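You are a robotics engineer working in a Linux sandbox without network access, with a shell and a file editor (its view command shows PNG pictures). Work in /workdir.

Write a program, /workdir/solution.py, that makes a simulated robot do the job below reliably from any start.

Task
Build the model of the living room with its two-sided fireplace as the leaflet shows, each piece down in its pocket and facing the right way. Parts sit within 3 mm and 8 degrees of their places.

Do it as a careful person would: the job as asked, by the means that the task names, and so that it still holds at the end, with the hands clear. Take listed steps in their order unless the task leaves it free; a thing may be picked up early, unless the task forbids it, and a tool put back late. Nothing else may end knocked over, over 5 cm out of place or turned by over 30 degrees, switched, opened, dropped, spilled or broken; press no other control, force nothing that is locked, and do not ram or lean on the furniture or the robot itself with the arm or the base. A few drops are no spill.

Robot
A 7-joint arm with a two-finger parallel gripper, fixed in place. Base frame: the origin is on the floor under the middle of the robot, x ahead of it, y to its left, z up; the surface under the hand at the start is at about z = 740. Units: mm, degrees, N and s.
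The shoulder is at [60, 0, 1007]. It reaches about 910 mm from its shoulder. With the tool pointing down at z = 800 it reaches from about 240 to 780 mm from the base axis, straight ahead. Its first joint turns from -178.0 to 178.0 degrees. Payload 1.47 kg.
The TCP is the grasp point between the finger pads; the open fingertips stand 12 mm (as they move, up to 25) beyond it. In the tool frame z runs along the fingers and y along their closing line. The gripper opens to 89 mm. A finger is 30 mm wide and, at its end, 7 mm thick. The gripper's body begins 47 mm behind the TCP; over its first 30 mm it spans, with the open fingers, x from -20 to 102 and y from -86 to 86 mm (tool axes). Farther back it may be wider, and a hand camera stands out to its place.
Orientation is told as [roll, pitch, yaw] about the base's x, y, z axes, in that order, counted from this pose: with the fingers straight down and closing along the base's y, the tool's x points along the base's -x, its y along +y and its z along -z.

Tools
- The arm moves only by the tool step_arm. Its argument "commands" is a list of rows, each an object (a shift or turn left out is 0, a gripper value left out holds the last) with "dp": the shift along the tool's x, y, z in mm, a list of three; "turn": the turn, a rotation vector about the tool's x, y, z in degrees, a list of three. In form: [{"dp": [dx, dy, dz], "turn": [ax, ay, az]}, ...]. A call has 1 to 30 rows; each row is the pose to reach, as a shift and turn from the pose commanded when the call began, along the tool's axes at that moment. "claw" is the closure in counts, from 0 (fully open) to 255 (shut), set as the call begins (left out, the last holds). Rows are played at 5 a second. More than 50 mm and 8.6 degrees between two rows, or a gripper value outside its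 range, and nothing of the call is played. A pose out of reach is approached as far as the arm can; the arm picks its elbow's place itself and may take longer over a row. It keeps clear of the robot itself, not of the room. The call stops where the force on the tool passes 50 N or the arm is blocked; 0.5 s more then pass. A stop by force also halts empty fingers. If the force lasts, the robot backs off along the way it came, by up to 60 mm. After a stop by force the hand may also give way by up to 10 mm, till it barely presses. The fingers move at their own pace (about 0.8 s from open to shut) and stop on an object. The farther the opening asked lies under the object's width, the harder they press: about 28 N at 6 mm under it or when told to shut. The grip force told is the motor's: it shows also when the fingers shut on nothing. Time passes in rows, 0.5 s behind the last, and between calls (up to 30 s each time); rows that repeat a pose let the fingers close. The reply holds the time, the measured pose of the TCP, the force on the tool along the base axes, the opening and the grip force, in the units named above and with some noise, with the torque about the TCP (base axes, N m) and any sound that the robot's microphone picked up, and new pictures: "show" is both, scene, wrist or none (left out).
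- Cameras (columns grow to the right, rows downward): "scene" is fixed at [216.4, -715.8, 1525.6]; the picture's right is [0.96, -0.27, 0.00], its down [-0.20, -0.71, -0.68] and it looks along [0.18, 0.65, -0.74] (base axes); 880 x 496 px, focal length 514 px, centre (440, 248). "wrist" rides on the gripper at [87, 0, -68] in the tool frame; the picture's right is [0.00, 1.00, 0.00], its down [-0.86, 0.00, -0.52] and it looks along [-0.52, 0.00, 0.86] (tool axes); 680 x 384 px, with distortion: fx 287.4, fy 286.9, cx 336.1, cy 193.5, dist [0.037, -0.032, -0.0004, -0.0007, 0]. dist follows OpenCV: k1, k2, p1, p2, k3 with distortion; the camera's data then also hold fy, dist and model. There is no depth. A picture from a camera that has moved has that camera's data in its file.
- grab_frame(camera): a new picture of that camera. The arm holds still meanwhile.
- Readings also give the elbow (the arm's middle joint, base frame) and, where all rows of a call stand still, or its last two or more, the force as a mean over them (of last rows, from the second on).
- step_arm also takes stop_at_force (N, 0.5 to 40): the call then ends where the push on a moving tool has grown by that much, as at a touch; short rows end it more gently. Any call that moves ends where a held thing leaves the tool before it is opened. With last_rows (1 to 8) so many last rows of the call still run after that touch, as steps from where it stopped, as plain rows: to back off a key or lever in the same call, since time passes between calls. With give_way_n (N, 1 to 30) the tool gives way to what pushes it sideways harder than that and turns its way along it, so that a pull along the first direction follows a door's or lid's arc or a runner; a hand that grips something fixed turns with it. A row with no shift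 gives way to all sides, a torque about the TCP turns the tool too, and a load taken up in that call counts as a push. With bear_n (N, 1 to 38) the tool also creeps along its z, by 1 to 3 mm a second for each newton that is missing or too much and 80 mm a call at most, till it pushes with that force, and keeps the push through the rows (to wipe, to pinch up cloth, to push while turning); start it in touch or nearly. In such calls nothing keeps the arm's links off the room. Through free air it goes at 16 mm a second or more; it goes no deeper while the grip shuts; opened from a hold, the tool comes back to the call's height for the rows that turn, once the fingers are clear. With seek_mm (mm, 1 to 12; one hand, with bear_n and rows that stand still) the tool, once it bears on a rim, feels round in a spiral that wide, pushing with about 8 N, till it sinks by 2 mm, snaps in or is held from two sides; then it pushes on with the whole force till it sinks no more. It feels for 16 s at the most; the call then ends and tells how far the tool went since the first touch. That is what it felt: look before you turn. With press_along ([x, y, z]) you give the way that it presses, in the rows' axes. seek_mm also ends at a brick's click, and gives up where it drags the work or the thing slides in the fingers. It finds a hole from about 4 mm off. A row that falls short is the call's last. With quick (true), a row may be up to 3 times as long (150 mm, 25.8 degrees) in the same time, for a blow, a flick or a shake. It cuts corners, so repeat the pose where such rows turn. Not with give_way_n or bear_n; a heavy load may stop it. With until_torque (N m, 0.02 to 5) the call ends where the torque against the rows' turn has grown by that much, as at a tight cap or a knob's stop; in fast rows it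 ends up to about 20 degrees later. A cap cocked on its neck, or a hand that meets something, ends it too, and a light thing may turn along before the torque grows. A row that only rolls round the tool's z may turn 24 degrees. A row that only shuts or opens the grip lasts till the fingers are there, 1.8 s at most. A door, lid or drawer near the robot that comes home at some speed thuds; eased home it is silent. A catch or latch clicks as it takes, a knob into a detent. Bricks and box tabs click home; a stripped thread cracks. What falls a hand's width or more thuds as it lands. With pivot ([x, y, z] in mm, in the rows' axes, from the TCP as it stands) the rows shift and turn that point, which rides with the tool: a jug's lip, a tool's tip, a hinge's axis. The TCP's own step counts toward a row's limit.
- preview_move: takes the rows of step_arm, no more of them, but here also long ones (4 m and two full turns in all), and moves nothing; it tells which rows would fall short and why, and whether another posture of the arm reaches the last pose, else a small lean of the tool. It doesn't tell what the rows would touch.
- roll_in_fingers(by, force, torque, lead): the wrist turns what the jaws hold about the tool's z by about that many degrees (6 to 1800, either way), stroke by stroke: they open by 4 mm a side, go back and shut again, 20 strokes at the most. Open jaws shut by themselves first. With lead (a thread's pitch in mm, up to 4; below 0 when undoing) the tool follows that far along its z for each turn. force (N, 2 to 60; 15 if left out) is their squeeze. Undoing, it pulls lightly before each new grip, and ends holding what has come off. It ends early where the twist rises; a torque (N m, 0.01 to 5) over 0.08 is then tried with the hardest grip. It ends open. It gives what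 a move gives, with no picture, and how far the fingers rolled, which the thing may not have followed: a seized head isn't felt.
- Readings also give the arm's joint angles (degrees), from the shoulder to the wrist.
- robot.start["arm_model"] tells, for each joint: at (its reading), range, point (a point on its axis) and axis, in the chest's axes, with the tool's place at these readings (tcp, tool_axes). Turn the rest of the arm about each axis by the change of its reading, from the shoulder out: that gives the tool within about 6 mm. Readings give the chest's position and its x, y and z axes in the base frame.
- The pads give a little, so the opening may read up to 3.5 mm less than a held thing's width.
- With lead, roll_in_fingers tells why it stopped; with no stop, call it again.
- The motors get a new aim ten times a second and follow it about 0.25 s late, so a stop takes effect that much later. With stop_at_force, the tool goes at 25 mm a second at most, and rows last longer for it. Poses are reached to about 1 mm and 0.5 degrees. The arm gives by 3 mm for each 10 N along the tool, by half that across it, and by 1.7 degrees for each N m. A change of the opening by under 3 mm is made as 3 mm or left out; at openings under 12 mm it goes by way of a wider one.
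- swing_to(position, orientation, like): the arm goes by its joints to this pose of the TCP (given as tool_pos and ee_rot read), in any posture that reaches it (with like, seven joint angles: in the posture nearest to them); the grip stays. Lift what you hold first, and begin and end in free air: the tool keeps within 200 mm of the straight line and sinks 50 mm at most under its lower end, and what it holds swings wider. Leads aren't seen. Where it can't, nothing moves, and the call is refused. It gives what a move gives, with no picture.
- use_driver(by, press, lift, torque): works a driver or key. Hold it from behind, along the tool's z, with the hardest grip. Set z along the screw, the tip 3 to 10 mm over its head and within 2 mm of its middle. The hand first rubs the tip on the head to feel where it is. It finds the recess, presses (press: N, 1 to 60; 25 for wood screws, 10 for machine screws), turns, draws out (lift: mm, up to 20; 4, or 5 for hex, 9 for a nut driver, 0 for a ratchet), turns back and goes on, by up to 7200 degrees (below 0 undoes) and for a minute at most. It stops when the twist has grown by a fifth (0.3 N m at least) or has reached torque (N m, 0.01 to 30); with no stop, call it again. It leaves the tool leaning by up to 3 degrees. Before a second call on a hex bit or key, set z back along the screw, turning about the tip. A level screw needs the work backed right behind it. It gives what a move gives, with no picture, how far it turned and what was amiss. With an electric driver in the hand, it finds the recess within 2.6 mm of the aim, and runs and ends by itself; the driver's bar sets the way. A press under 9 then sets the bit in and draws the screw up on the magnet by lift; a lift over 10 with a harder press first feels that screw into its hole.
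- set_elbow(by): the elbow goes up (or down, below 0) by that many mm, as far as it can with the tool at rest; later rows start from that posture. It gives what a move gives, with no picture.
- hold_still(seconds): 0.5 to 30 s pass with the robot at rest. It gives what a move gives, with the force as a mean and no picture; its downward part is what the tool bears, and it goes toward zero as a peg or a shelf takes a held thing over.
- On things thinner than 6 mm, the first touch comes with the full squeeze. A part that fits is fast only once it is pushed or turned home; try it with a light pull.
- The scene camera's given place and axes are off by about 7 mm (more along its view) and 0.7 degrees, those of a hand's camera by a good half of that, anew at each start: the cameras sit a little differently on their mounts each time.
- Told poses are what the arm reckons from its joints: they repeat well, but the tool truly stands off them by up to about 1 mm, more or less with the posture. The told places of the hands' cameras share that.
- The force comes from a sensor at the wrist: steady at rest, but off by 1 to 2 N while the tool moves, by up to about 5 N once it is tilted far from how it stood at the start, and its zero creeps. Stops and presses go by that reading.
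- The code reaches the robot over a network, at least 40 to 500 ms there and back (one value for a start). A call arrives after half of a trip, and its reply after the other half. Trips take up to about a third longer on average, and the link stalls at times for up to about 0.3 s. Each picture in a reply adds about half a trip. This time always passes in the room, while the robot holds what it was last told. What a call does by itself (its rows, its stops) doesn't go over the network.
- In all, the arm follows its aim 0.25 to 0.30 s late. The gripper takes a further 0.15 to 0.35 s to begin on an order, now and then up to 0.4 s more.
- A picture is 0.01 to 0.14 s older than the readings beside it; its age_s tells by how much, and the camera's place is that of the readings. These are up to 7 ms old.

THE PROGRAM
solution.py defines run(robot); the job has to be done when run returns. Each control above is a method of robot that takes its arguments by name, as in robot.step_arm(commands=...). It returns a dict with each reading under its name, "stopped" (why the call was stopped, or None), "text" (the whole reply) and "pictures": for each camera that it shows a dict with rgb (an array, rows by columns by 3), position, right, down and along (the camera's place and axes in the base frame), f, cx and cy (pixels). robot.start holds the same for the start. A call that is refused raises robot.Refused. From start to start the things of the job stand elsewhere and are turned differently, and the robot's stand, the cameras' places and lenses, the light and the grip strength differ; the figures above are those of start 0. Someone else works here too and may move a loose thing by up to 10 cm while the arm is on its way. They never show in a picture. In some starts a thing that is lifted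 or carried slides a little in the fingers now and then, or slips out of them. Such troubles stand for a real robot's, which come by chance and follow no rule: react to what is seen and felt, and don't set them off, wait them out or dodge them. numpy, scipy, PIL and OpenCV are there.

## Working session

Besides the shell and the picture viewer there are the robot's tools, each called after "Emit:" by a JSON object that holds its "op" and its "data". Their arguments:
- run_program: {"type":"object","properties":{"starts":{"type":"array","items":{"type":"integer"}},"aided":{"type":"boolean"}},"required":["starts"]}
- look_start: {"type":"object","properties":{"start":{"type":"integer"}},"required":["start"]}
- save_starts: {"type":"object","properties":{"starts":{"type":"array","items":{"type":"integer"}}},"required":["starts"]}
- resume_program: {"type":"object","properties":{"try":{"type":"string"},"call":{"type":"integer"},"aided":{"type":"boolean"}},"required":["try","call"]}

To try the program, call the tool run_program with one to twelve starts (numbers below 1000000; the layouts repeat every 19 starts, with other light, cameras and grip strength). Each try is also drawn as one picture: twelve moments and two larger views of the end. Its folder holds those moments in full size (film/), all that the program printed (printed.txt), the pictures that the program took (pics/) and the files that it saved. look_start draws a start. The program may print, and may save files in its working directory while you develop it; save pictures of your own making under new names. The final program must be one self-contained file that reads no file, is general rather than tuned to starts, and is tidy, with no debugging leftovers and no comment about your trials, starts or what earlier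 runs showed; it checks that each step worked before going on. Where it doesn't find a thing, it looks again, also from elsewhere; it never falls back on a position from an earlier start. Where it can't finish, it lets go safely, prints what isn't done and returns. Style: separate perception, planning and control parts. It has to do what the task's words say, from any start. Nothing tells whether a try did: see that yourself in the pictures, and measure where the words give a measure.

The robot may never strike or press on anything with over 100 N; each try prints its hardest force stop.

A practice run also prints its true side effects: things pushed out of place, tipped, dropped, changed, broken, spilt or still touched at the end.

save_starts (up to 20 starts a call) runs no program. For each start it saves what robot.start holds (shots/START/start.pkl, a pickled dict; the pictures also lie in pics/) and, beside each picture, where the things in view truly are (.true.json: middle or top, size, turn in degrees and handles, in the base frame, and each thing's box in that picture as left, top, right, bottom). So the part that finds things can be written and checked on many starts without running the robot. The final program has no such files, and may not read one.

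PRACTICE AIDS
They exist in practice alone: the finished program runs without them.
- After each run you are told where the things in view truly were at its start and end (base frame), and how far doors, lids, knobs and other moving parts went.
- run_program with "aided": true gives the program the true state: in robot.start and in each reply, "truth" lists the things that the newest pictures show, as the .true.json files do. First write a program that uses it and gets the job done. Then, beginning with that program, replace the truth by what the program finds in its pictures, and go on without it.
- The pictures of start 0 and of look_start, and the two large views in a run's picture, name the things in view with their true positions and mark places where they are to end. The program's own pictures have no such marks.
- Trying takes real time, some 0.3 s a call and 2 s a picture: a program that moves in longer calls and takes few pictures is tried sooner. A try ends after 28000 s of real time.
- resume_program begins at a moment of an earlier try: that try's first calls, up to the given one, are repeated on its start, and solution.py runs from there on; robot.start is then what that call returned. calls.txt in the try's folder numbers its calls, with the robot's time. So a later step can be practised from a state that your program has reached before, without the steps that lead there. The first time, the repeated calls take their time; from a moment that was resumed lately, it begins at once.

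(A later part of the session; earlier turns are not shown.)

```bash
cd /workdir && cat src/c_robot.py src/d_vision.py
```

```text
# ======================================================================================
# The robot's body: hand outline and arm kinematics
# ======================================================================================

FULL_OPENING = 88.8
HAND_DOWN = np.diag([-1.0, 1.0, -1.0])


def tool_pose(reading):
    return make_pose(reading["tool_pos"], Rotation.from_euler("xyz", reading["ee_rot"], degrees=True).as_matrix() @ HAND_DOWN)


def tip_length(opening):
    """How far the fingertips stand beyond the TCP; their links swing them forward as they close."""
    return np.sqrt(55.0 ** 2 - (opening / 2 - 8.9) ** 2) - 30.0


def finger_blocks(opening):
    """Both fingers and their links as boxes in the tool frame: rows of (low corner, high corner)."""
    # Half width, thickness from the pad's face outward, and the span back from the tip.
    sections = [(15.5, 0, 7, 0, 42), (11, 7, 12.5, 9, 42), (14, 0, 17, 38, 56), (14, -5, 12, 56, 75),
                (7, 17, 30, 47, 85), (7, 30, 44, 58, 90)]
    tip, blocks = tip_length(opening), []
    for (half, inner, outer, near, far), side in itertools.product(sections, (1, -1)):
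        y = sorted(side * (opening / 2 + np.array([inner, outer])))
        blocks.append([(-half, y[0], tip - far), (half, y[1], tip - near)])
    return np.array(blocks)


BODY_BLOCKS = np.array([[(-30, -53, -90), (30, 53, -47)], [(-58, -53, -150), (38, 53, -80)],
                        [(72, -17, -100), (110, 17, -62)], [(30, -8, -135), (90, 8, -85)],
                        [(-45, -55, -195), (45, 55, -150)]], float)


class Kinematics:
    """Forward and inverse kinematics, for many poses at a time."""

    def __init__(self, start):
        model, chest = start["arm_model"], np.array(start["chest position"])
        self.reference = np.array(model["at"])
        self.limits = np.array(model["range"]) + [6, -6]
        self.limits[3, 0] = 30  # short of the stretched elbow
        self.limits[4:6] = [(-120, 120), (8, 170)]  # short of the straight wrist, where it would have to flip
        self.points, self.axes = np.array(model["point"]) + chest, unit(model["axis"])
        self.home = make_pose(np.array(model["tcp"]) + chest, tool_pose(start)[:3, :3])
        self.shoulder = self.points[1]

    def forward(self, joints):
        """The tool poses, and each joint's point and axis, for rows of joint angles."""
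        chain, points, axes = np.tile(np.eye(4), (len(joints), 1, 1)), [], []
        for point, axis, angle in zip(self.points, self.axes, np.radians(joints - self.reference).T):
            points.append(chain[:, :3, :3] @ point + chain[:, :3, 3])
            axes.append(chain[:, :3, :3] @ axis)
            cross = np.cross(np.eye(3), axis)
            link = np.tile(np.eye(4), (len(joints), 1, 1))
            link[:, :3, :3] += np.sin(angle)[:, None, None] * cross + (1 - np.cos(angle))[:, None, None] * cross @ cross
            link[:, :3, 3] = point - link[:, :3, :3] @ point
            chain = chain @ link
        return chain @ self.home, np.stack(points, 1), np.stack(axes, 1)

    def solve(self, poses):
        """Joint angles with the elbow up for the poses, and which of the poses they reach."""
        poses = np.array(poses)
        bearing = heading((poses[:, :3, 3] - self.shoulder).T)
        joints = np.tile([0.0, 15, 0, 95, 0, 65, 0], (len(poses), 1))
        joints[:, 0] = bearing
        joints[:, 6] = wrap(bearing - np.array([split_turn(pose[:3, :3])[0] for pose in poses]) + 180)
        for _ in range(22):
            reached, points, axes = self.forward(joints)
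            error = np.c_[(poses - reached)[:, :3, 3] / 300,
                          np.radians(turn_vector(poses[:, :3, :3] @ reached[:, :3, :3].transpose(0, 2, 1)))]
            jacobian = np.concatenate([np.cross(axes, reached[:, None, :3, 3] - points) / 300, axes], 2)
            jacobian[:, 2] = 0
            step = np.linalg.solve(jacobian @ jacobian.transpose(0, 2, 1) + 3e-4 * np.eye(7), jacobian @ error[..., None])
            step = np.degrees(step[..., 0])
            joints += step * np.minimum(1, 25 / np.maximum(np.abs(step).max(1, keepdims=True), 1e-9))
            joints[:, 6] = wrap(joints[:, 6])
            joints[:, :6] = np.clip(joints[:, :6], *self.limits[:6].T)
        return joints, (np.linalg.norm(error, axis=1) < 2e-3) & (np.abs(joints[:, 6]) < self.limits[6, 1])


def lean_of(rotation):
    """The shortest turn that takes the hand from straight down to where it points."""
    axis = np.cross(-UP, rotation[:, 2])
    return unit(axis) * angle_between(-UP, rotation[:, 2])


def split_turn(rotation):
    """The hand's orientation as a yaw about the vertical, followed by a lean."""
    lean = lean_of(rotation)
    return heading(-(turn(-lean) @ rotation)[:, 0]), lean


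def hand_turn(yaw, lean=(0, 0, 0)):
    return turn(lean) @ turn(np.multiply.outer(yaw, UP)) @ HAND_DOWN


# ======================================================================================
# Perception: pictures, edge fitting, the plate and the camera's mount
# ======================================================================================


@dataclass(eq=False)
class Body:
    """A shape at a pose."""

    shape: Shape
    pose: np.ndarray
    kind: str = ""

    @property
    def middle(self):
        return apply(self.pose, self.shape.middle)

    @property
    def points(self):
        return apply(self.pose, np.vstack([self.shape.skin.point, self.shape.edges.point]))

    def covers(self, points):
        """Which of the points lie over or under the body's bounding box."""
        return np.all(np.abs(apply(inverse(self.pose), points) - self.shape.middle)[..., :2] < self.shape.high[:2], -1)

    def overlaps(self, other):
        if np.linalg.norm(self.middle - other.middle) > self.shape.radius + other.shape.radius:
            return False
        inner = apply(inverse(other.pose) @ self.pose, self.shape.skin.point - 2 * self.shape.skin.normal)
        return np.mean(other.shape.material_at(inner) != AIR) > 0.04

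    def stands_over(self, other):
        return bool(other.covers(self.points).any())

    def hides(self, points, eye):
        local = inverse(self.pose)
        return self.shape.hides(apply(local, points), apply(local, eye))


def told_camera(picture):
    left, _, right = np.linalg.svd(np.c_[picture["right"], picture["down"], picture["along"]])
    return make_pose(picture["position"], left @ right)


def sample(image, pixels, interpolation=cv2.INTER_LINEAR):
    """The image's values at an array of pixel places."""
    flat = np.asarray(pixels, np.float32).reshape(-1, 2)
    padded = np.resize(flat, (len(flat) // 512 + 1, 512, 2))
    values = cv2.remap(image, padded, None, interpolation, borderMode=cv2.BORDER_REPLICATE)
    return values.reshape(-1, *image.shape[2:])[:len(flat)].reshape(*pixels.shape[:-1], *image.shape[2:])


class View:
    """A picture with its camera; for the hand's camera also the hand as it stood."""

    def __init__(self, reading, camera="wrist", mount=np.eye(4), gain=1.0):
        picture = reading["pictures"][camera]
        self.image = cv2.GaussianBlur((picture["rgb"] * gain).astype(np.float32), (0, 0), 0.6)
        self.size = np.array(self.image.shape[1::-1])
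        self.focal = np.array([picture["f"], picture.get("fy", picture["f"])])
        self.centre = np.array([picture["cx"], picture["cy"]])
        self.distortion = picture.get("dist", np.zeros(5))
        self.told = told_camera(picture)
        self.pose = self.told @ mount
        self.tool = tool_pose(reading)
        self.fingers = finger_blocks(reading["gripper_width"]) if camera == "wrist" else None

    @property
    def eye(self):
        return self.pose[:3, 3]

    def project(self, points):
        """Pixel places; points behind or far beside the camera land outside the picture."""
        local = (points - self.eye) @ self.pose[:3, :3]
        depth = np.maximum(local[..., 2], 1e-3)
        x, y = np.clip(local[..., 0] / depth, -1.6, 1.6), np.clip(local[..., 1] / depth, -1.1, 1.1)
        k1, k2, p1, p2, k3 = self.distortion
        square = x * x + y * y
        scale = 1 + square * (k1 + square * (k2 + square * k3))
        return self.centre + self.focal * np.stack([x * scale + 2 * p1 * x * y + p2 * (square + 2 * x * x),
                                                    y * scale + 2 * p2 * x * y + p1 * (square + 2 * y * y)], -1)

    def scale_at(self, points):
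        """Pixels to the millimetre."""
        return self.focal[0] / np.maximum((points - self.eye) @ self.pose[:3, 2], 1)

    def frames(self, pixels, border=3):
        return np.all((pixels > border) & (pixels < self.size - 1 - border), -1)

    @cached_property
    def open_mask(self):
        """1 where the picture shows the room, 0 at the fingers and the border."""
        mask = np.zeros(self.image.shape[:2], np.uint8)
        mask[2:-2, 2:-2] = 1
        for block in [] if self.fingers is None else self.fingers[:6]:
            corners = self.project(apply(self.tool, lattice(*(block + [[-1.5], [1.5]]).T)))
            cv2.fillConvexPoly(mask, cv2.convexHull(corners.round().astype(np.int32)), 0)
        return mask

    def behind_fingers(self, points):
        local = inverse(self.tool)
        points, eye = apply(local, points)[:, None], apply(local, self.eye)
        rays = eye - points + 1e-9
        a, b = (self.fingers[:, 0] - 1.2 - points) / rays, (self.fingers[:, 1] + 1.2 - points) / rays
        return (np.maximum(np.minimum(a, b).max(-1), 0) < np.minimum(np.maximum(a, b).min(-1), 1)).any(1)

    def shows(self, points, others=()):
        """Which points are in the picture and hidden neither by the fingers nor by the other bodies."""
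        pixels = self.project(points)
        shown = self.frames(pixels)
        doubtful = shown & (sample(self.open_mask, pixels, cv2.INTER_NEAREST) == 0)
        if doubtful.any() and self.fingers is not None:
            shown[doubtful] = ~self.behind_fingers(points[doubtful])
        if shown.any():
            middle = points[shown].mean(0)
            ray, extent = unit(self.eye - middle), np.linalg.norm(points[shown] - middle, axis=1).max()
            for body in others:
                if np.linalg.norm(np.cross(body.middle - middle, ray)) < extent + body.shape.radius:
                    shown[shown] = ~body.hides(points[shown], self.eye)
        return shown


def visible_contours(view, shape, pose, others):
    """The shape's contours that the view shows, each weighted by how sharply it can be placed."""
    contours = shape.contours(apply(inverse(pose), view.eye))
    contours = contours.where(view.shows(apply(pose, contours.point + 0.3 * contours.outward), others))
    points = apply(pose, contours.point)
    across = unit(np.cross(contours.along @ pose[:3, :3].T, points - view.eye))
    face_widths = np.abs(dot(contours.spans @ pose[:3, :3].T, across[:, None])) * view.scale_at(points)[:, None]
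    crowding = np.clip(np.where(contours.facing, face_widths, np.inf).min(1) / 4.5, 0.3, 1) ** 2
    two_coloured = contours.materials[:, 0] != contours.materials[:, 1]
    weight = np.select([contours.rim, two_coloured, contours.bend > 0], [1.0, 0.5, 0.4], 0.1)
    shadowed = points[:, 2] < apply(pose, shape.edges.point)[:, 2].min() + 1
    foreshortening = np.linalg.norm(np.cross(contours.along @ pose[:3, :3].T, unit(points - view.eye)), axis=1)
    contours["weight"] = weight * crowding * np.where(shadowed, 0.3, 1) * foreshortening
    return contours


def find_edges(view, contours, pose, reach):
    """For each contour point the nearby edge in the picture, as a plane that the point should lie in."""
    points, along = apply(pose, contours.point), contours.along @ pose[:3, :3].T
    pixels = view.project(points)
    tangent = unit(view.project(points + 0.5 * along) - pixels)
    normal = tangent[:, ::-1] * [-1, 1]
    places = np.arange(-reach - 1, reach + 1.1, 0.5)
    line = pixels[:, None] + places[:, None] * normal[:, None]
    profile = sum(sample(view.image, line + side * tangent[:, None], cv2.INTER_CUBIC) for side in (-1.2, 0, 1.2)) / 3
    change = profile[:, 2:] - profile[:, :-2]
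    slope = np.sqrt((change ** 2).mean(-1) + 3 * change.var(-1))
    before, here, after, places = slope[:, :-2], slope[:, 1:-1], slope[:, 2:], places[2:-2]
    merit = ((here >= before) & (here > after)) * here * np.exp(-0.5 * (places / (0.6 * reach)) ** 2)
    best = np.arange(len(points)), merit.argmax(1)
    offset = places[best[1]] + 0.25 * np.clip((before - after)[best] / ((before - 2 * here + after)[best] - 1e-6), -2, 2)
    strength = np.clip((here[best] - 1.5) / 7, 0, 1) * (merit[best] > 0)
    gradient = np.stack([dot(view.project(points + 0.5 * axis) - pixels, normal) * 2 for axis in np.eye(3)], 1)
    return Samples(point=contours.point, gradient=gradient, level=dot(gradient, points) + offset, offset=offset,
                   strength=strength, expected=contours.weight, weight=contours.weight * strength)


def twist_rows(points, gradient, frame):
    """How the edge offsets change with a shift along and a turn about the frame's axes."""
    axes = frame[:3, :3]
    return np.c_[gradient @ axes, np.radians(np.cross(points - frame[:3, 3], gradient) @ axes)]


def moved_in(frame, twist, pose):
    return frame @ make_pose(twist[:3], turn(twist[3:])) @ inverse(frame) @ pose


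def robust_weights(errors, scale):
    return 1 / (1 + (errors / scale) ** 2) ** 2


def fit_pose(shape, pose, views, others, freedom, reaches, frame=None):
    """The pose near the given one at which the shape's contours lie on the pictures' edges.

    freedom tells how far the pose may be off: along and about the axes of the frame, which by
    default is level and lies in the shape's middle.
    """
    frame = make_pose(apply(pose, shape.middle)) if frame is None else frame
    prior, start, twist, contours = np.diag(1 / np.square(freedom, dtype=float)), pose, np.zeros(6), None
    for count, reach in enumerate(reaches):
        if count % 2 == 0:
            contours = [(view, visible_contours(view, shape, pose, others)) for view in views]
        found = [find_edges(view, seen, pose, reach) for view, seen in contours if seen.count]
        if not found:
            break
        edges = Samples.joined(found)
        rows, step = twist_rows(apply(pose, edges.point), edges.gradient, shifted(frame, frame[:3, :3] @ twist[:3])), np.zeros(6)
        for scale in reach * np.array([1.5, 0.8, 0.5, 0.35]):
            weighted = rows.T * edges.weight * robust_weights(edges.offset - rows @ step, scale)
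            step = np.linalg.solve(weighted @ rows + prior, weighted @ edges.offset - prior @ twist)
        twist += step
        pose = moved_in(frame, twist, start)
    return pose


def edge_support(shape, pose, views, others):
    """The share of the shape's contours that lie on edges, and how much contour there is to see."""
    found, expected = 0.0, 1e-6
    for view in views:
        contours = visible_contours(view, shape, pose, others)
        if contours.count:
            edges = find_edges(view, contours, pose, 2.5)
            found += edges.weight @ np.exp(-0.5 * (edges.offset / 0.9) ** 2)
            expected += edges.expected.sum()
    return found / expected, expected


class Imprint:
    """Stands in for a held piece's shape: its contours just as they showed when the fingers had closed on it."""

    def __init__(self, shape, pose, view, others):
        frame = make_pose(apply(pose, shape.middle), view.tool[:3, :3])
        pose = fit_pose(shape, pose, [view], others, [0.3, 0.8, 0.15, 0.4, 0.3, 1], (5, 4, 3, 2, 2), frame)
        marks = visible_contours(view, shape, pose, others)
        found = find_edges(view, marks, pose, 3)
        marks["point"] = marks.point + found.gradient * (found.offset / dot(found.gradient, found.gradient))[:, None] @ pose[:3, :3]
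        self.marks, self.edges, self.middle = marks.where(found.strength > 0.3), shape.edges, shape.middle
        self.before_camera = inverse(view.pose) @ pose

    def contours(self, _eye):
        return self.marks

    def pose_in(self, view):
        return view.pose @ self.before_camera

    def follow(self, view):
        """Refits the piece, which may have slid along the fingers, and gives the share of its contours that were found."""
        pose = self.pose_in(view)
        frame = make_pose(apply(pose, self.middle), view.tool[:3, :3])
        options = [fit_pose(self, pose, [view], [], [0.1, 0.3, 0.1, 0.2, 0.05, 0.4], (3, 2, 2), frame)]
        options += [fit_pose(self, shifted(pose, slide * frame[:3, 2]), [view], [], [0.1, 0.3, 3, 0.2, 0.1, 0.5], (5, 3, 2, 2), frame)
                    for slide in range(0, 15, 2)]
        supports = np.array([edge_support(self, option, [view], [])[0] for option in options])
        best = supports.argmax() if supports.max() > supports[0] + 0.08 else 0
        note("held", kept=supports[0], slid=supports[1:].max(), by=twist_between(inverse(frame) @ pose, inverse(frame) @ options[1 + supports[1:].argmax()]), moved=twist_between(inverse(frame) @ pose, inverse(frame) @ options[best]))  # DEBUG
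        self.before_camera = inverse(view.pose) @ options[best]
        return supports[best]


def search_plate(views, centre, extent, yaws, cell):
    """The plate's pose within the extent round the centre, by its pattern of light wood and dark pockets."""
    half = round(240 / cell)
    axis = cell * np.arange(-round(extent / cell) - half, round(extent / cell) + half + 1)
    ground = lattice(axis, axis, [0]) + centre
    wood, votes = np.zeros(len(ground)), np.zeros(len(ground))
    for view in views:
        pixels = view.project(ground)
        shown = sample(view.open_mask, pixels, cv2.INTER_NEAREST)
        red, _, blue = sample(view.image, pixels).T
        wood += shown * np.clip(((red - blue) / (red + 60) - 0.2) * 12, -1, 1)
        votes += shown
    wood = (wood / np.maximum(votes, 1)).reshape(len(axis), -1).astype(np.float32)
    patch = lattice(*[cell * np.arange(-half, half + 1)] * 2, [-1])
    outside = (np.abs(patch[:, :2]) - PLATE_SIZE[:2] / 2).max(1)
    top = PLATE.material_at(patch) == WOOD
    pockets, surround = ~top & (outside < 0), (outside > 0) & (outside < 20)
    pattern = (top / top.sum() - 0.7 * pockets / pockets.sum() - 0.3 * surround / surround.sum()) / 2
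    pattern = pattern.reshape(2 * half + 1, -1).astype(np.float32)
    found = []
    for yaw in yaws:
        turned = cv2.warpAffine(pattern, cv2.getRotationMatrix2D((half, half), float(yaw), 1), pattern.shape)
        _, score, _, (column, row) = cv2.minMaxLoc(cv2.matchTemplate(wood, turned, cv2.TM_CCORR))
        found.append((score, centre[0] + axis[row + half], centre[1] + axis[column + half], yaw))
    score, x, y, yaw = max(found)
    return flat_pose(x, y, centre[2], yaw), score


def white_balance(views, plate):
    """The gains that give the bare plate its usual colour."""
    skin = PLATE.skin
    points = apply(plate, skin.point[(skin.normal[:, 2] > 0.9) & (skin.material == WOOD)][::7])
    return PAINTS[WOOD][0] / np.median([np.median(sample(v.image, v.project(points[v.shows(points)])), 0) for v in views], 0)


def calibrate(views, plate):
    """The camera's true place on its mount and the plate's pose, from views of the bare plate."""
    measured = []
    for view in views:
        near = heading(plate[:3, 0]) + np.arange(-6, 6.1, 1.5)
        pose, _ = search_plate([view], plate[:3, 3], 50, near, 2.5)
        pose = fit_pose(PLATE, pose, [view], [], [20, 20, 20, 2, 2, 3], (12, 9, 6, 4, 3, 2))
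        if edge_support(PLATE, pose, [view], [])[0] > 0.45:
            edges = find_edges(view, visible_contours(view, PLATE, pose, []), pose, 2)
            edges.update(level=edges.level - edges.gradient @ view.eye, gradient=edges.gradient @ view.pose[:3, :3])
            measured.append((view, edges))
    if len(measured) < 4:
        return None
    mount, prior = np.eye(4), np.diag(np.r_[np.full(6, 1e-3), 1e-4, 1e-4, 1e-3, 1, 1, 1e-3])
    for scale in (30, 10, 4, 2, 1, 1, 0.7, 0.7):
        rows, errors = [], []
        for view, edges in measured:
            camera, points = view.told @ mount, apply(plate, edges.point)
            gradient = edges.gradient @ camera[:3, :3].T
            rows.append(np.c_[-twist_rows(points, gradient, camera), twist_rows(points, gradient, make_pose(plate[:3, 3]))])
            errors.append(edges.level - dot(gradient, points - camera[:3, 3]))
        rows, errors = np.vstack(rows), np.concatenate(errors)
        weighted = rows.T * np.concatenate([edges.weight for _, edges in measured]) * robust_weights(errors, scale)
        step = np.linalg.solve(weighted @ rows + prior, weighted @ errors)
        mount, plate = mount @ nudged(np.eye(4), step[:6]), nudged(plate, step[6:])
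    return mount, plate
```

```bash
cd /workdir && cat src/e_finding.py
```

```text
# ======================================================================================
# Perception: finding the trays and the pieces
# ======================================================================================

CELL, LAYER, LEVELS = 2.5, 3.0, 40
PATCH, BORDER = 110, 24  # in cells: half the side of the ground that is searched at a time, and of the largest piece
DOUBTFUL = 0.23  # the credit below which a piece is not taken to be there


def colour_codes(colours):
    return (np.clip(colours, 0, 255).astype(np.int32) >> 2) @ np.array([4096, 64, 1], np.int32)


@cache
def likeness(material, darkest):
    """For each colour code, how well it passes for the material: in shade, in full light or with a sheen."""
    colours, best = lattice(*[np.arange(2, 256, 4)] * 3), np.inf
    sheens = (0, 12, 24) if material in (RED, LEAF, GREEN, BRASS, NAVY, SHADE) else (0, 8)
    for paint, sheen in itertools.product(np.array(PAINTS[material], float), sheens):
        shade = np.clip((colours - sheen) @ paint / (paint @ paint), darkest, 1.15)
        error = np.linalg.norm(colours - sheen - shade[:, None] * paint, axis=1)
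        best = np.minimum(best, error / (4 + 0.035 * shade * paint.max()))
    return robust_weights(best, 2.0).astype(np.float32)


def colour_support(shape, pose, views, others):
    """How well the colours seen on the shape's faces fit their materials."""
    skin, scores, weights = shape.skin, [0.0], [1e-6]
    points, normals = apply(pose, skin.point), skin.normal @ pose[:3, :3].T
    for view in views:
        facing = dot(normals, unit(view.eye - points))
        seen = facing > 0.25
        seen[seen] = view.shows(points[seen] + 0.3 * normals[seen], [Body(shape, pose), *others])
        codes = colour_codes(sample(view.image, view.project(points[seen])))
        for material in set(skin.material[seen]):
            these = skin.material[seen] == material
            scores.extend(likeness(material, 0.42)[codes[these]])
            weights.extend((facing * skin.area)[seen][these])
    return np.average(scores, weights=weights)


@cache
def top_view(shape):
    """The upright shape from above: places and materials of its top, of its surroundings, and its level edges."""
    eye, step = 5000 * UP, np.clip(shape.radius / 7, 3.5, 6)
    top = shape.skin.where(shape.skin.normal[:, 2] > 0.5)
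    top = top.where(~shape.hides(top.point + 0.3 * top.normal, eye))
    edges = shape.contours(eye)
    edges = edges.where((np.abs(edges.along[:, 2]) < 0.5) & (edges.bend > -10))
    beside = Samples(point=edges.point + 5 * unit(edges.outward * [1, 1, 0]), material=edges.materials.max(1))
    beside = beside.where(cKDTree(top.point[:, :2]).query(beside.point[:, :2])[0] > 4.5)
    return [part.where(thinned(part.point, size * step)) for part, size in ((top, 1.2), (beside, 1.5), (edges, 1))]


@cache
def all_round(shape):
    """A few samples from all over the shape: of its skin and of its sharp edges."""
    return [part.where(scattered(part.point, 48)) for part in (shape.skin, shape.edges.where(shape.edges.bend > 40))]


def doubled(along):
    """The cosine and sine of twice the heading of these directions, shortened for those that aren't level."""
    x, y = along[..., 0], along[..., 1]
    return np.stack([x * x - y * y, 2 * x * y], -1).astype(np.float32)


def distinct(shape, options, count):
    """The best of the (score, pose) options that differ from each other."""
    chosen = []
    for score, pose in sorted(options, key=itemgetter(0), reverse=True):
        if len(chosen) < count and not any(alike(shape, pose, other, 12, 25) for _, other in chosen):
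            chosen.append((score, pose))
    return chosen


def novelty(view, image, known):
    """For each pixel, from 0 to 1, how little its colour is accounted for by the known bodies there."""
    codes, covered = colour_codes(image), np.zeros((len(PAINTS) + 1, *view.size[::-1] // 4 + 1), np.uint8)
    for body in known:
        skin = body.shape.skin
        points = apply(body.pose, skin.point)
        pixels = view.project(points)
        shown = view.frames(pixels, 0) & (dot(skin.normal @ body.pose[:3, :3].T, view.eye - points) > 0)
        columns, rows = pixels[shown].astype(int).T // 4
        covered[skin.material[shown], rows, columns] = 1
    explained = np.zeros(codes.shape, np.float32)
    for material in np.flatnonzero(covered.any((1, 2))):
        region = cv2.resize(cv2.dilate(covered[material], np.ones((3, 3))), view.size, interpolation=cv2.INTER_NEAREST)
        explained = np.maximum(explained, region * likeness(material, 0.45)[codes])
    return cv2.dilate(1 - cv2.dilate(np.minimum(1.5 * explained, 1), np.ones((5, 5))), np.ones((11, 11)))


class Evidence:
    """The colours and level edges on which several views agree, in layers above a patch of ground."""

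    def __init__(self, views, frame, ground, known=()):
        self.views, self.frame = views, frame
        self.ground = apply(frame, lattice(*[CELL * np.arange(-PATCH, PATCH + 1)] * 2, [0])).reshape(2 * PATCH + 1, -1, 3)
        self.ground[..., 2] = ground(self.ground)
        self.images = [cv2.GaussianBlur(view.image, (0, 0), 0.5 * CELL * view.scale_at(frame[:3, 3]).clip(0.5, 2)) for view in views]
        self.weights = [0.5 + 0.5 * novelty(view, image, known) for view, image in zip(views, self.images)]
        self.layer, self.colour = cache(self.layer), cache(self.colour)

    def layer(self, level):
        """Each view's colour codes and share of the vote, and the edges' doubled directions."""
        codes, shown, weights, edges = [], [], [], []
        for view, image, weight in zip(self.views, self.images, self.weights):
            pixels = view.project(self.ground + UP * level * LAYER)
            colours = sample(image, pixels)
            shades = np.log(colours + 15)
            shades = 3 * shades - 2 * shades.mean(-1, keepdims=True)
            dx, dy = (cv2.Sobel(shades, -1, *order, scale=0.125) for order in ((0, 1), (1, 0)))
            xx, yy, xy = dot(dx, dx), dot(dy, dy), dot(dx, dy)
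            edges.append(np.array([yy - xx, -2 * xy]) / (xx + yy + 0.006))
            codes.append(colour_codes(colours))
            shown.append(cv2.erode(sample(view.open_mask, pixels, cv2.INTER_NEAREST), np.ones((3, 3))))
            weights.append(sample(weight, pixels))
        shares = np.multiply(shown, weights) / np.maximum(np.sum(shown, 0), len(shown) / 2).astype(np.float32)
        return np.array(codes), shares, (shares[:, None] * edges).sum(0)

    def colour(self, material, level):
        codes, shares, _ = self.layer(level)
        return (likeness(material, 0.6)[codes] * shares).sum(0)


class UprightSearch(Evidence):
    """Tries a shape upright at every place and turn on the ground."""

    least_credit = 0.5

    def __init__(self, views, frame, workplace):
        super().__init__(views, frame, workplace.ground)

    def scores(self, shape, yaw):
        size, rotation = 2 * (PATCH - BORDER) + 1, turn(UP * yaw)
        top, beside, edges = top_view(shape)

        def windows(part):
            cells = np.rint(part.point @ rotation.T / [CELL, CELL, LAYER]).astype(int)
            corners = np.clip(cells[:, :2] + BORDER, 0, 2 * BORDER)
            return [(level, np.s_[..., i:i + size, j:j + size]) for (i, j), level in zip(corners, cells[:, 2])]

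        inside, outside = (sum(self.colour(material, level)[window] for material, (level, window)
                               in zip(part.material, windows(part))) / max(part.count, 1) for part in (top, beside))
        outline = sum(np.tensordot(parts, self.layer(level)[2][window], 1)
                      for parts, (level, window) in zip(doubled(edges.along @ rotation.T), windows(edges))) / edges.count
        return (np.maximum(outline, 0) + 0.5 * np.maximum(inside - outside, 0)) * (0.25 + inside)

    def guesses(self, shape, count):
        """The most promising poses of the shape, as (score, pose)."""
        options, period = [], 360 / shape.folds if shape.folds else 1
        for yaw in spread(0, period, np.degrees(4.5 / np.linalg.norm(shape.high[:2]))):
            scores = self.scores(shape, yaw)
            peaks = np.flatnonzero(scores == cv2.dilate(scores, np.ones((9, 9))))
            for peak in peaks[np.argsort(-scores.flat[peaks])[:4]]:
                place = self.ground[tuple(np.add(np.unravel_index(peak, scores.shape), BORDER))]
                options.append((scores.flat[peak], flat_pose(*place, yaw + heading(self.frame[:3, 0]))))
        return distinct(shape, options, count)


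class TumbledSearch(Evidence):
    """Lets many poses of a shape, turned every which way, climb toward where they explain the views best."""

    least_credit = 0.4

    def __init__(self, views, frame, workplace):
        super().__init__(views, frame, lambda _: frame[2, 3], workplace.bodies())
        self.random, self.size = np.random.default_rng(0), (*self.ground.shape[:2], LEVELS)
        self.edges = np.stack([self.layer(level)[2] for level in range(LEVELS)], -1).reshape(2, -1).T.copy()
        self.barred = np.repeat(~workplace.within_bounds(self.ground), LEVELS)
        for body in workplace.bodies():
            self.barred[self.cells(apply(inverse(frame) @ body.pose, body.shape.filling))] = True

    def cells(self, points):
        cells = np.rint(points * np.float32([1 / CELL, 1 / CELL, 1 / LAYER])).astype(np.int32) + np.int32([PATCH, PATCH, 0])
        return np.ravel_multi_index(np.moveaxis(cells, -1, 0), self.size, mode="clip")

    def colours(self, shape):
        """For each cell, the share of the views that show any of the shape's colours there, and those of each material."""
        tables = [likeness(material, 0.45) for material in np.unique(all_round(shape)[0].material)]
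        volumes = np.array([np.stack([(table[codes] * shares).sum(0) for codes, shares, _ in map(self.layer, range(LEVELS))], -1).ravel()
                            for table in (np.max(tables, 0), *tables)])
        volumes[:, self.barred] = -0.5
        return volumes

    def scores(self, shape, colours, places, rotations):
        skin, edges = all_round(shape)
        places, rotations = places[:, None].astype(np.float32), rotations.transpose(0, 2, 1).astype(np.float32)
        points = (skin.point - skin.normal - shape.middle).astype(np.float32) @ rotations + places
        cells, upward = self.cells(points), np.maximum(rotations[..., 2] @ skin.normal.T, 1e-3)
        own = colours[np.unique(skin.material, return_inverse=True)[1] + 1, cells]
        inside = (np.where(points[..., 2] > -2, colours[0, cells], -0.5).mean(1) + np.average(own, 1, upward)) / 2
        seen = self.edges[self.cells((edges.point - shape.middle).astype(np.float32) @ rotations + places)]
        along = doubled(edges.along.astype(np.float32) @ rotations)
        shown = np.clip(0.8 + rotations[..., 2] @ edges.outward.T, 0, 1)
        outline = dot(dot(seen, along), shown) / (dot(np.hypot(along[..., 0], along[..., 1]), shown) + 1)
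        return (np.maximum(outline, 0) + 0.7 * inside) * np.maximum(inside, 0)

    def guesses(self, shape, count):
        """The most promising poses of the shape, as (score, pose)."""
        colours, size = self.colours(shape), self.size
        reach = round(0.6 * shape.radius / CELL)
        chance = ndimage.uniform_filter(colours[0].reshape(size), reach).clip(0) ** 4
        chance = (chance * ndimage.uniform_filter(np.square(self.edges).sum(1).reshape(size), 3 * reach).clip(0)).ravel() + np.float64(1e-12)
        places = np.transpose(np.unravel_index(self.random.choice(chance.size, 30000, p=chance / chance.sum()), size))
        places, rotations = (places - [PATCH, PATCH, 0]) * [CELL, CELL, LAYER], Rotation.random(len(places), self.random).as_matrix()
        scores = self.scores(shape, colours, places, rotations)
        for climbers, stride in zip((800, 600, 400, 300, 200, 150, 100, 60), (6, 5, 4, 3, 2.5, 2, 1.5, 1)):
            best = np.argsort(-scores)[:climbers]
            steps = self.random.normal(0, stride, (climbers, 20, 6)) * np.linspace(0, 1, 20)[:, None] ** 0.5
            places = (places[best, None] + steps[..., :3]).reshape(-1, 3)
            rotations = turn(steps[..., 3:].reshape(-1, 3) * 90 / shape.radius) @ np.repeat(rotations[best], 20, 0)
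            scores = self.scores(shape, colours, places, rotations)
            best = scores.reshape(climbers, 20).argmax(1) + 20 * np.arange(climbers)
            places, rotations, scores = places[best], rotations[best], scores[best]
        poses = [self.frame @ make_pose(place - rotation @ shape.middle, rotation) for place, rotation in zip(places, rotations)]
        return distinct(shape, zip(scores, poses), count)


def nearest_twin(shape, pose, other):
    """Of the poses in which the shape looks just as in this one, the nearest to the other."""
    between = pose[:3, :3].T @ other[:3, :3]
    spin = heading([between[0, 0] + between[1, 1], between[1, 0] - between[0, 1]])
    return pose @ flat_pose(0, 0, 0, spin - (wrap(spin, 360 / shape.folds) if shape.folds else 0))


def alike(shape, pose, other, distance, angle):
    turned = twist_between(nearest_twin(shape, pose, other), other)[3:]
    apart = apply(pose, shape.middle) - apply(other, shape.middle)
    return np.linalg.norm(apart) < distance and np.linalg.norm(turned) < angle


def settle(shape, pose, views, others, ground, reaches):
    """The shape's pose by the views: flat on its ground if they allow that, else as they show it."""
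    free = fit_pose(shape, pose, views, others, [5, 5, 3, 3, 3, 6], reaches)
    rest = max(shape.rests, key=lambda rest: rest[2, :3] @ free[2, :3])
    middle, between = apply(free, shape.middle), free[:3, :3] @ rest[:3, :3].T
    yaw = heading([between[0, 0] + between[1, 1], between[1, 0] - between[0, 1]])
    flat = flat_pose(*middle[:2], ground(middle), yaw) @ rest
    gaps = (apply(flat, shape.edges.point) - apply(free, shape.edges.point))
    if np.abs(gaps).max() > 5:
        return free
    flat = fit_pose(shape, flat, views, others, [2, 2, 0.4, 0.01, 0.01, 3], (2, 2))
    supports = [edge_support(shape, option, views, others)[0] for option in (flat, free)]
    return flat if supports[0] > supports[1] - 0.04 else free


def credit(body, views, others):
    """From 0 to 1, how well the views bear the body out."""
    support, amount = edge_support(body.shape, body.pose, views, others)
    return support * min(1, amount / 15) * colour_support(body.shape, body.pose, views, others)


def refined(body, views, others):
    return Body(body.shape, fit_pose(body.shape, body.pose, views, others, [5, 5, 5, 8, 8, 8], (6, 5, 4, 3, 2, 2)), body.kind)


@cache
def look_alikes(shape):
    """The turns about its middle after which the shape fills much the same room."""
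    group = Rotation.create_group("O" if shape.folds else "I").as_matrix()
    changes = [make_pose(shape.middle - rotation @ shape.middle, rotation) for rotation in group]
    options = [(np.mean(shape.material_at(apply(change, shape.filling)) != AIR), change) for change in changes]
    return [change for share, change in distinct(shape, options, len(options)) if share > 0.7]


def right_way_round(body, views, others):
    """The body or a look-alike of it, whichever accounts best for the edges; in doubt the more upright one."""

    def merit(option):
        support, amount = edge_support(option.shape, option.pose, views, others)
        return (support - 0.35) * np.sqrt(amount) * colour_support(option.shape, option.pose, views, others) * (1 + 0.03 * option.pose[2, 2])

    return max((refined(Body(body.shape, body.pose @ change, body.kind), views, others) for change in look_alikes(body.shape)), key=merit)


def recognise(search, workplace):
    """Adds those of the missing pieces that the search turns up to the loose ones; True if there were any."""
    views, missing = search.views, Counter(workplace.missing())
    guesses = [(score, Body(SHAPES[kind], pose, kind)) for kind, count in missing.items()
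               for score, pose in search.guesses(SHAPES[kind], 4 + 2 * count) if score > 0.14]
    guesses = [(score, body) for score, body in guesses if not any(map(body.overlaps, workplace.pieces()))]
    bodies = [refined(body, views, workplace.bodies()) for score, body in guesses
              if not any(better > 1.7 * score and body.overlaps(rival) for better, rival in guesses)]
    rated = [(credit(body, views, workplace.bodies()), body) for body in bodies]
    for score, body in sorted(rated, key=itemgetter(0), reverse=True):
        if score > DOUBTFUL and body.kind in workplace.missing() and not any(map(body.overlaps, workplace.pieces())):
            body = right_way_round(body, views, workplace.bodies())
            body.pose = settle(body.shape, body.pose, views, workplace.bodies(), workplace.ground, (3, 2, 2))
            note("candidate", kind=body.kind, pose=body.pose, first=score, credit=credit(body, views, workplace.bodies()), tumbled=isinstance(search, TumbledSearch), taken=credit(body, views, workplace.bodies()) > search.least_credit)  # DEBUG
            if credit(body, views, workplace.bodies()) > search.least_credit:
                workplace.loose.append(body)
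    return Counter(workplace.missing()) != missing


def find_tray(views, table, side):
    """The tray on one side of the plate, by the wood of its rim; None if there is none."""
    frame = table @ flat_pose(side * 320, 0, 0)
    ground = apply(frame, lattice(*[CELL * np.arange(-130, 131)] * 2, [TRAY.high[2]]))
    wood = np.mean([likeness(WOOD, 0.6)[colour_codes(sample(v.image, v.project(ground)))] for v in views], 0).reshape(261, -1)
    wood = np.maximum(cv2.morphologyEx(wood, cv2.MORPH_TOPHAT, np.ones((7, 7))), 0)
    rim = (TRAY.material_at(lattice(*[CELL * np.arange(-85, 86)] * 2, [8])) == WOOD).reshape(171, -1).astype(np.float32)
    found = []
    for yaw in np.arange(-30, 30.1, 1):
        turned = cv2.warpAffine(rim / rim.sum(), cv2.getRotationMatrix2D((85, 85), yaw, 1), rim.shape)
        _, score, _, (column, row) = cv2.minMaxLoc(cv2.matchTemplate(wood, turned, cv2.TM_CCORR))
        found.append((score, CELL * (row - 45), CELL * (column - 45), yaw))
    score, x, y, yaw = max(found)
    pose = fit_pose(TRAY, frame @ flat_pose(x, y, 0, yaw), views, [], [5, 5, 0.01, 0.01, 0.01, 1], (3, 2, 2))
    return Body(TRAY, pose, "tray") if score > 0.2 else None


@dataclass
class Workplace:
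    """What is known of the table: the plate, the trays, the loose pieces and those that are built in."""

    table: np.ndarray
    plate: Body
    trays: list = field(default_factory=list)
    loose: list = field(default_factory=list)
    built: dict = field(default_factory=dict)

    def bodies(self, *without):
        return [body for body in (self.plate, *self.trays, *self.loose, *self.built.values()) if body not in without]

    def pieces(self, *without):
        return self.bodies(self.plate, *self.trays, *without)

    def ground(self, points):
        in_tray = np.any([np.zeros(points.shape[:-1]), *(tray.covers(points) for tray in self.trays)], 0)
        return self.table[2, 3] + np.maximum(PLATE_SIZE[2] * self.plate.covers(points), TRAY_FLOOR * in_tray)

    def within_bounds(self, points):
        local = apply(inverse(self.table), points)[..., :2]
        return np.all((local > WORKPLACE_BOUNDS[0]) & (local < WORKPLACE_BOUNDS[1]), -1)

    def support(self, step):
        return next((body for body in self.built.values() if body.kind == step.on), self.plate)

    def place(self, step):
        return self.support(step).pose @ step.place

    def move_plate(self, pose):
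        """Takes the plate, with all that is built on it, to stand at the pose."""
        change = pose @ inverse(self.plate.pose)
        for body in (self.plate, *self.built.values()):
            body.pose = change @ body.pose

    def shows_gone(self, piece, views):
        """Whether the views show clearly that the piece is not where it is taken to be."""
        others = self.bodies(piece)
        seen = Body(piece.shape, fit_pose(piece.shape, piece.pose, views, others, [1, 1, 0.5, 0.5, 0.5, 1], (4, 3, 2)))
        amount = edge_support(seen.shape, seen.pose, views, others)[1]
        note("gone", kind=piece.kind, amount=amount, credit=credit(seen, views, others), support=edge_support(seen.shape, seen.pose, views, others)[0], at=piece.middle)  # DEBUG
        return amount > 20 and credit(seen, views, others) < DOUBTFUL

    def shows_unseated(self, step, views):
        """Whether the views show clearly that a built piece is not down in its place."""
        piece = self.built[step]
        shape, others = piece.shape, self.bodies(piece)
        seated = fit_pose(shape, piece.pose, views, others, [0.5, 0.5, 0.03, 0.03, 0.03, 1], (3, 2, 2))
        free = fit_pose(shape, piece.pose, views, others, [2, 2, 2, 3, 3, 3], (7, 5, 4, 3, 2, 2))
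        if_seated, if_free = (credit(Body(shape, pose), views, others) for pose in (seated, free))
        place = nearest_twin(shape, self.place(step), free)
        raised = (apply(free, shape.edges.point) - apply(place, shape.edges.point))[:, 2].max()
        displaced = if_free > if_seated + 0.05 and (raised > 2.5 or not alike(shape, free, place, 3, 7))
        note("seated", kind=piece.kind, amount=edge_support(shape, seated, views, others)[1], seated=if_seated, free=if_free, displaced=displaced, raised=raised, off=twist_between(place, free), views=len(views))  # DEBUG
        return edge_support(shape, seated, views, others)[1] > 30 and (displaced or if_seated < DOUBTFUL)

    def burdens(self, step):
        """The later steps whose pieces stand on or over this step's piece."""
        later = LEAFLET[LEAFLET.index(step) + 1:]
        return [other for other in later if other in self.built and self.built[other].stands_over(self.built[step])]

    def review_plate(self, views):
        pose, pieces = self.plate.pose, self.pieces()
        options = [pose]
        if edge_support(PLATE, pose, views, pieces)[0] < 0.5:
            options.append(search_plate(views, pose[:3, 3], 120, heading(pose[:3, 0]) + np.arange(-30, 31), 2.5)[0])
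        options = [fit_pose(PLATE, option, views, pieces, [3, 3, 0.05, 0.01, 0.01, 1], (5, 4, 3, 2, 2)) for option in options]
        self.move_plate(max(options, key=lambda option: edge_support(PLATE, option, views, pieces)[0]))

    def review(self, views, frame):
        """Refits what stands round the frame's origin, and forgets the pieces that have gone from there."""

        def near(body):
            return np.abs(apply(inverse(frame), body.middle)[:2]).max() < 175

        if near(self.plate):
            self.review_plate(views)
        for step in reversed(LEAFLET):
            if step in self.built and near(self.built[step]) and not self.burdens(step) and self.shows_unseated(step, views):
                self.loose.append(self.built.pop(step))
        for piece in list(filter(near, self.loose)):
            piece.pose = settle(piece.shape, piece.pose, views, self.bodies(piece), self.ground, (3, 2, 2))
            note("review", kind=piece.kind, credit=credit(piece, views, self.bodies(piece)))  # DEBUG
            if credit(piece, views, self.bodies(piece)) < 0.35:
                self.loose.remove(piece)

    def search(self, patches):
        """Looks for the missing pieces in the views of some patches: first for upright ones, then for any."""
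        for method, (views, frame) in itertools.product((UprightSearch, TumbledSearch), patches):
            while self.missing() and recognise(method(views, frame, self), self) and method is TumbledSearch:
                pass

    def missing(self):
        """The kinds of the pieces whose whereabouts are unknown."""
        kinds = [step.kind for step in LEAFLET]
        for body in self.pieces():
            kinds.remove(body.kind)
        return kinds
```

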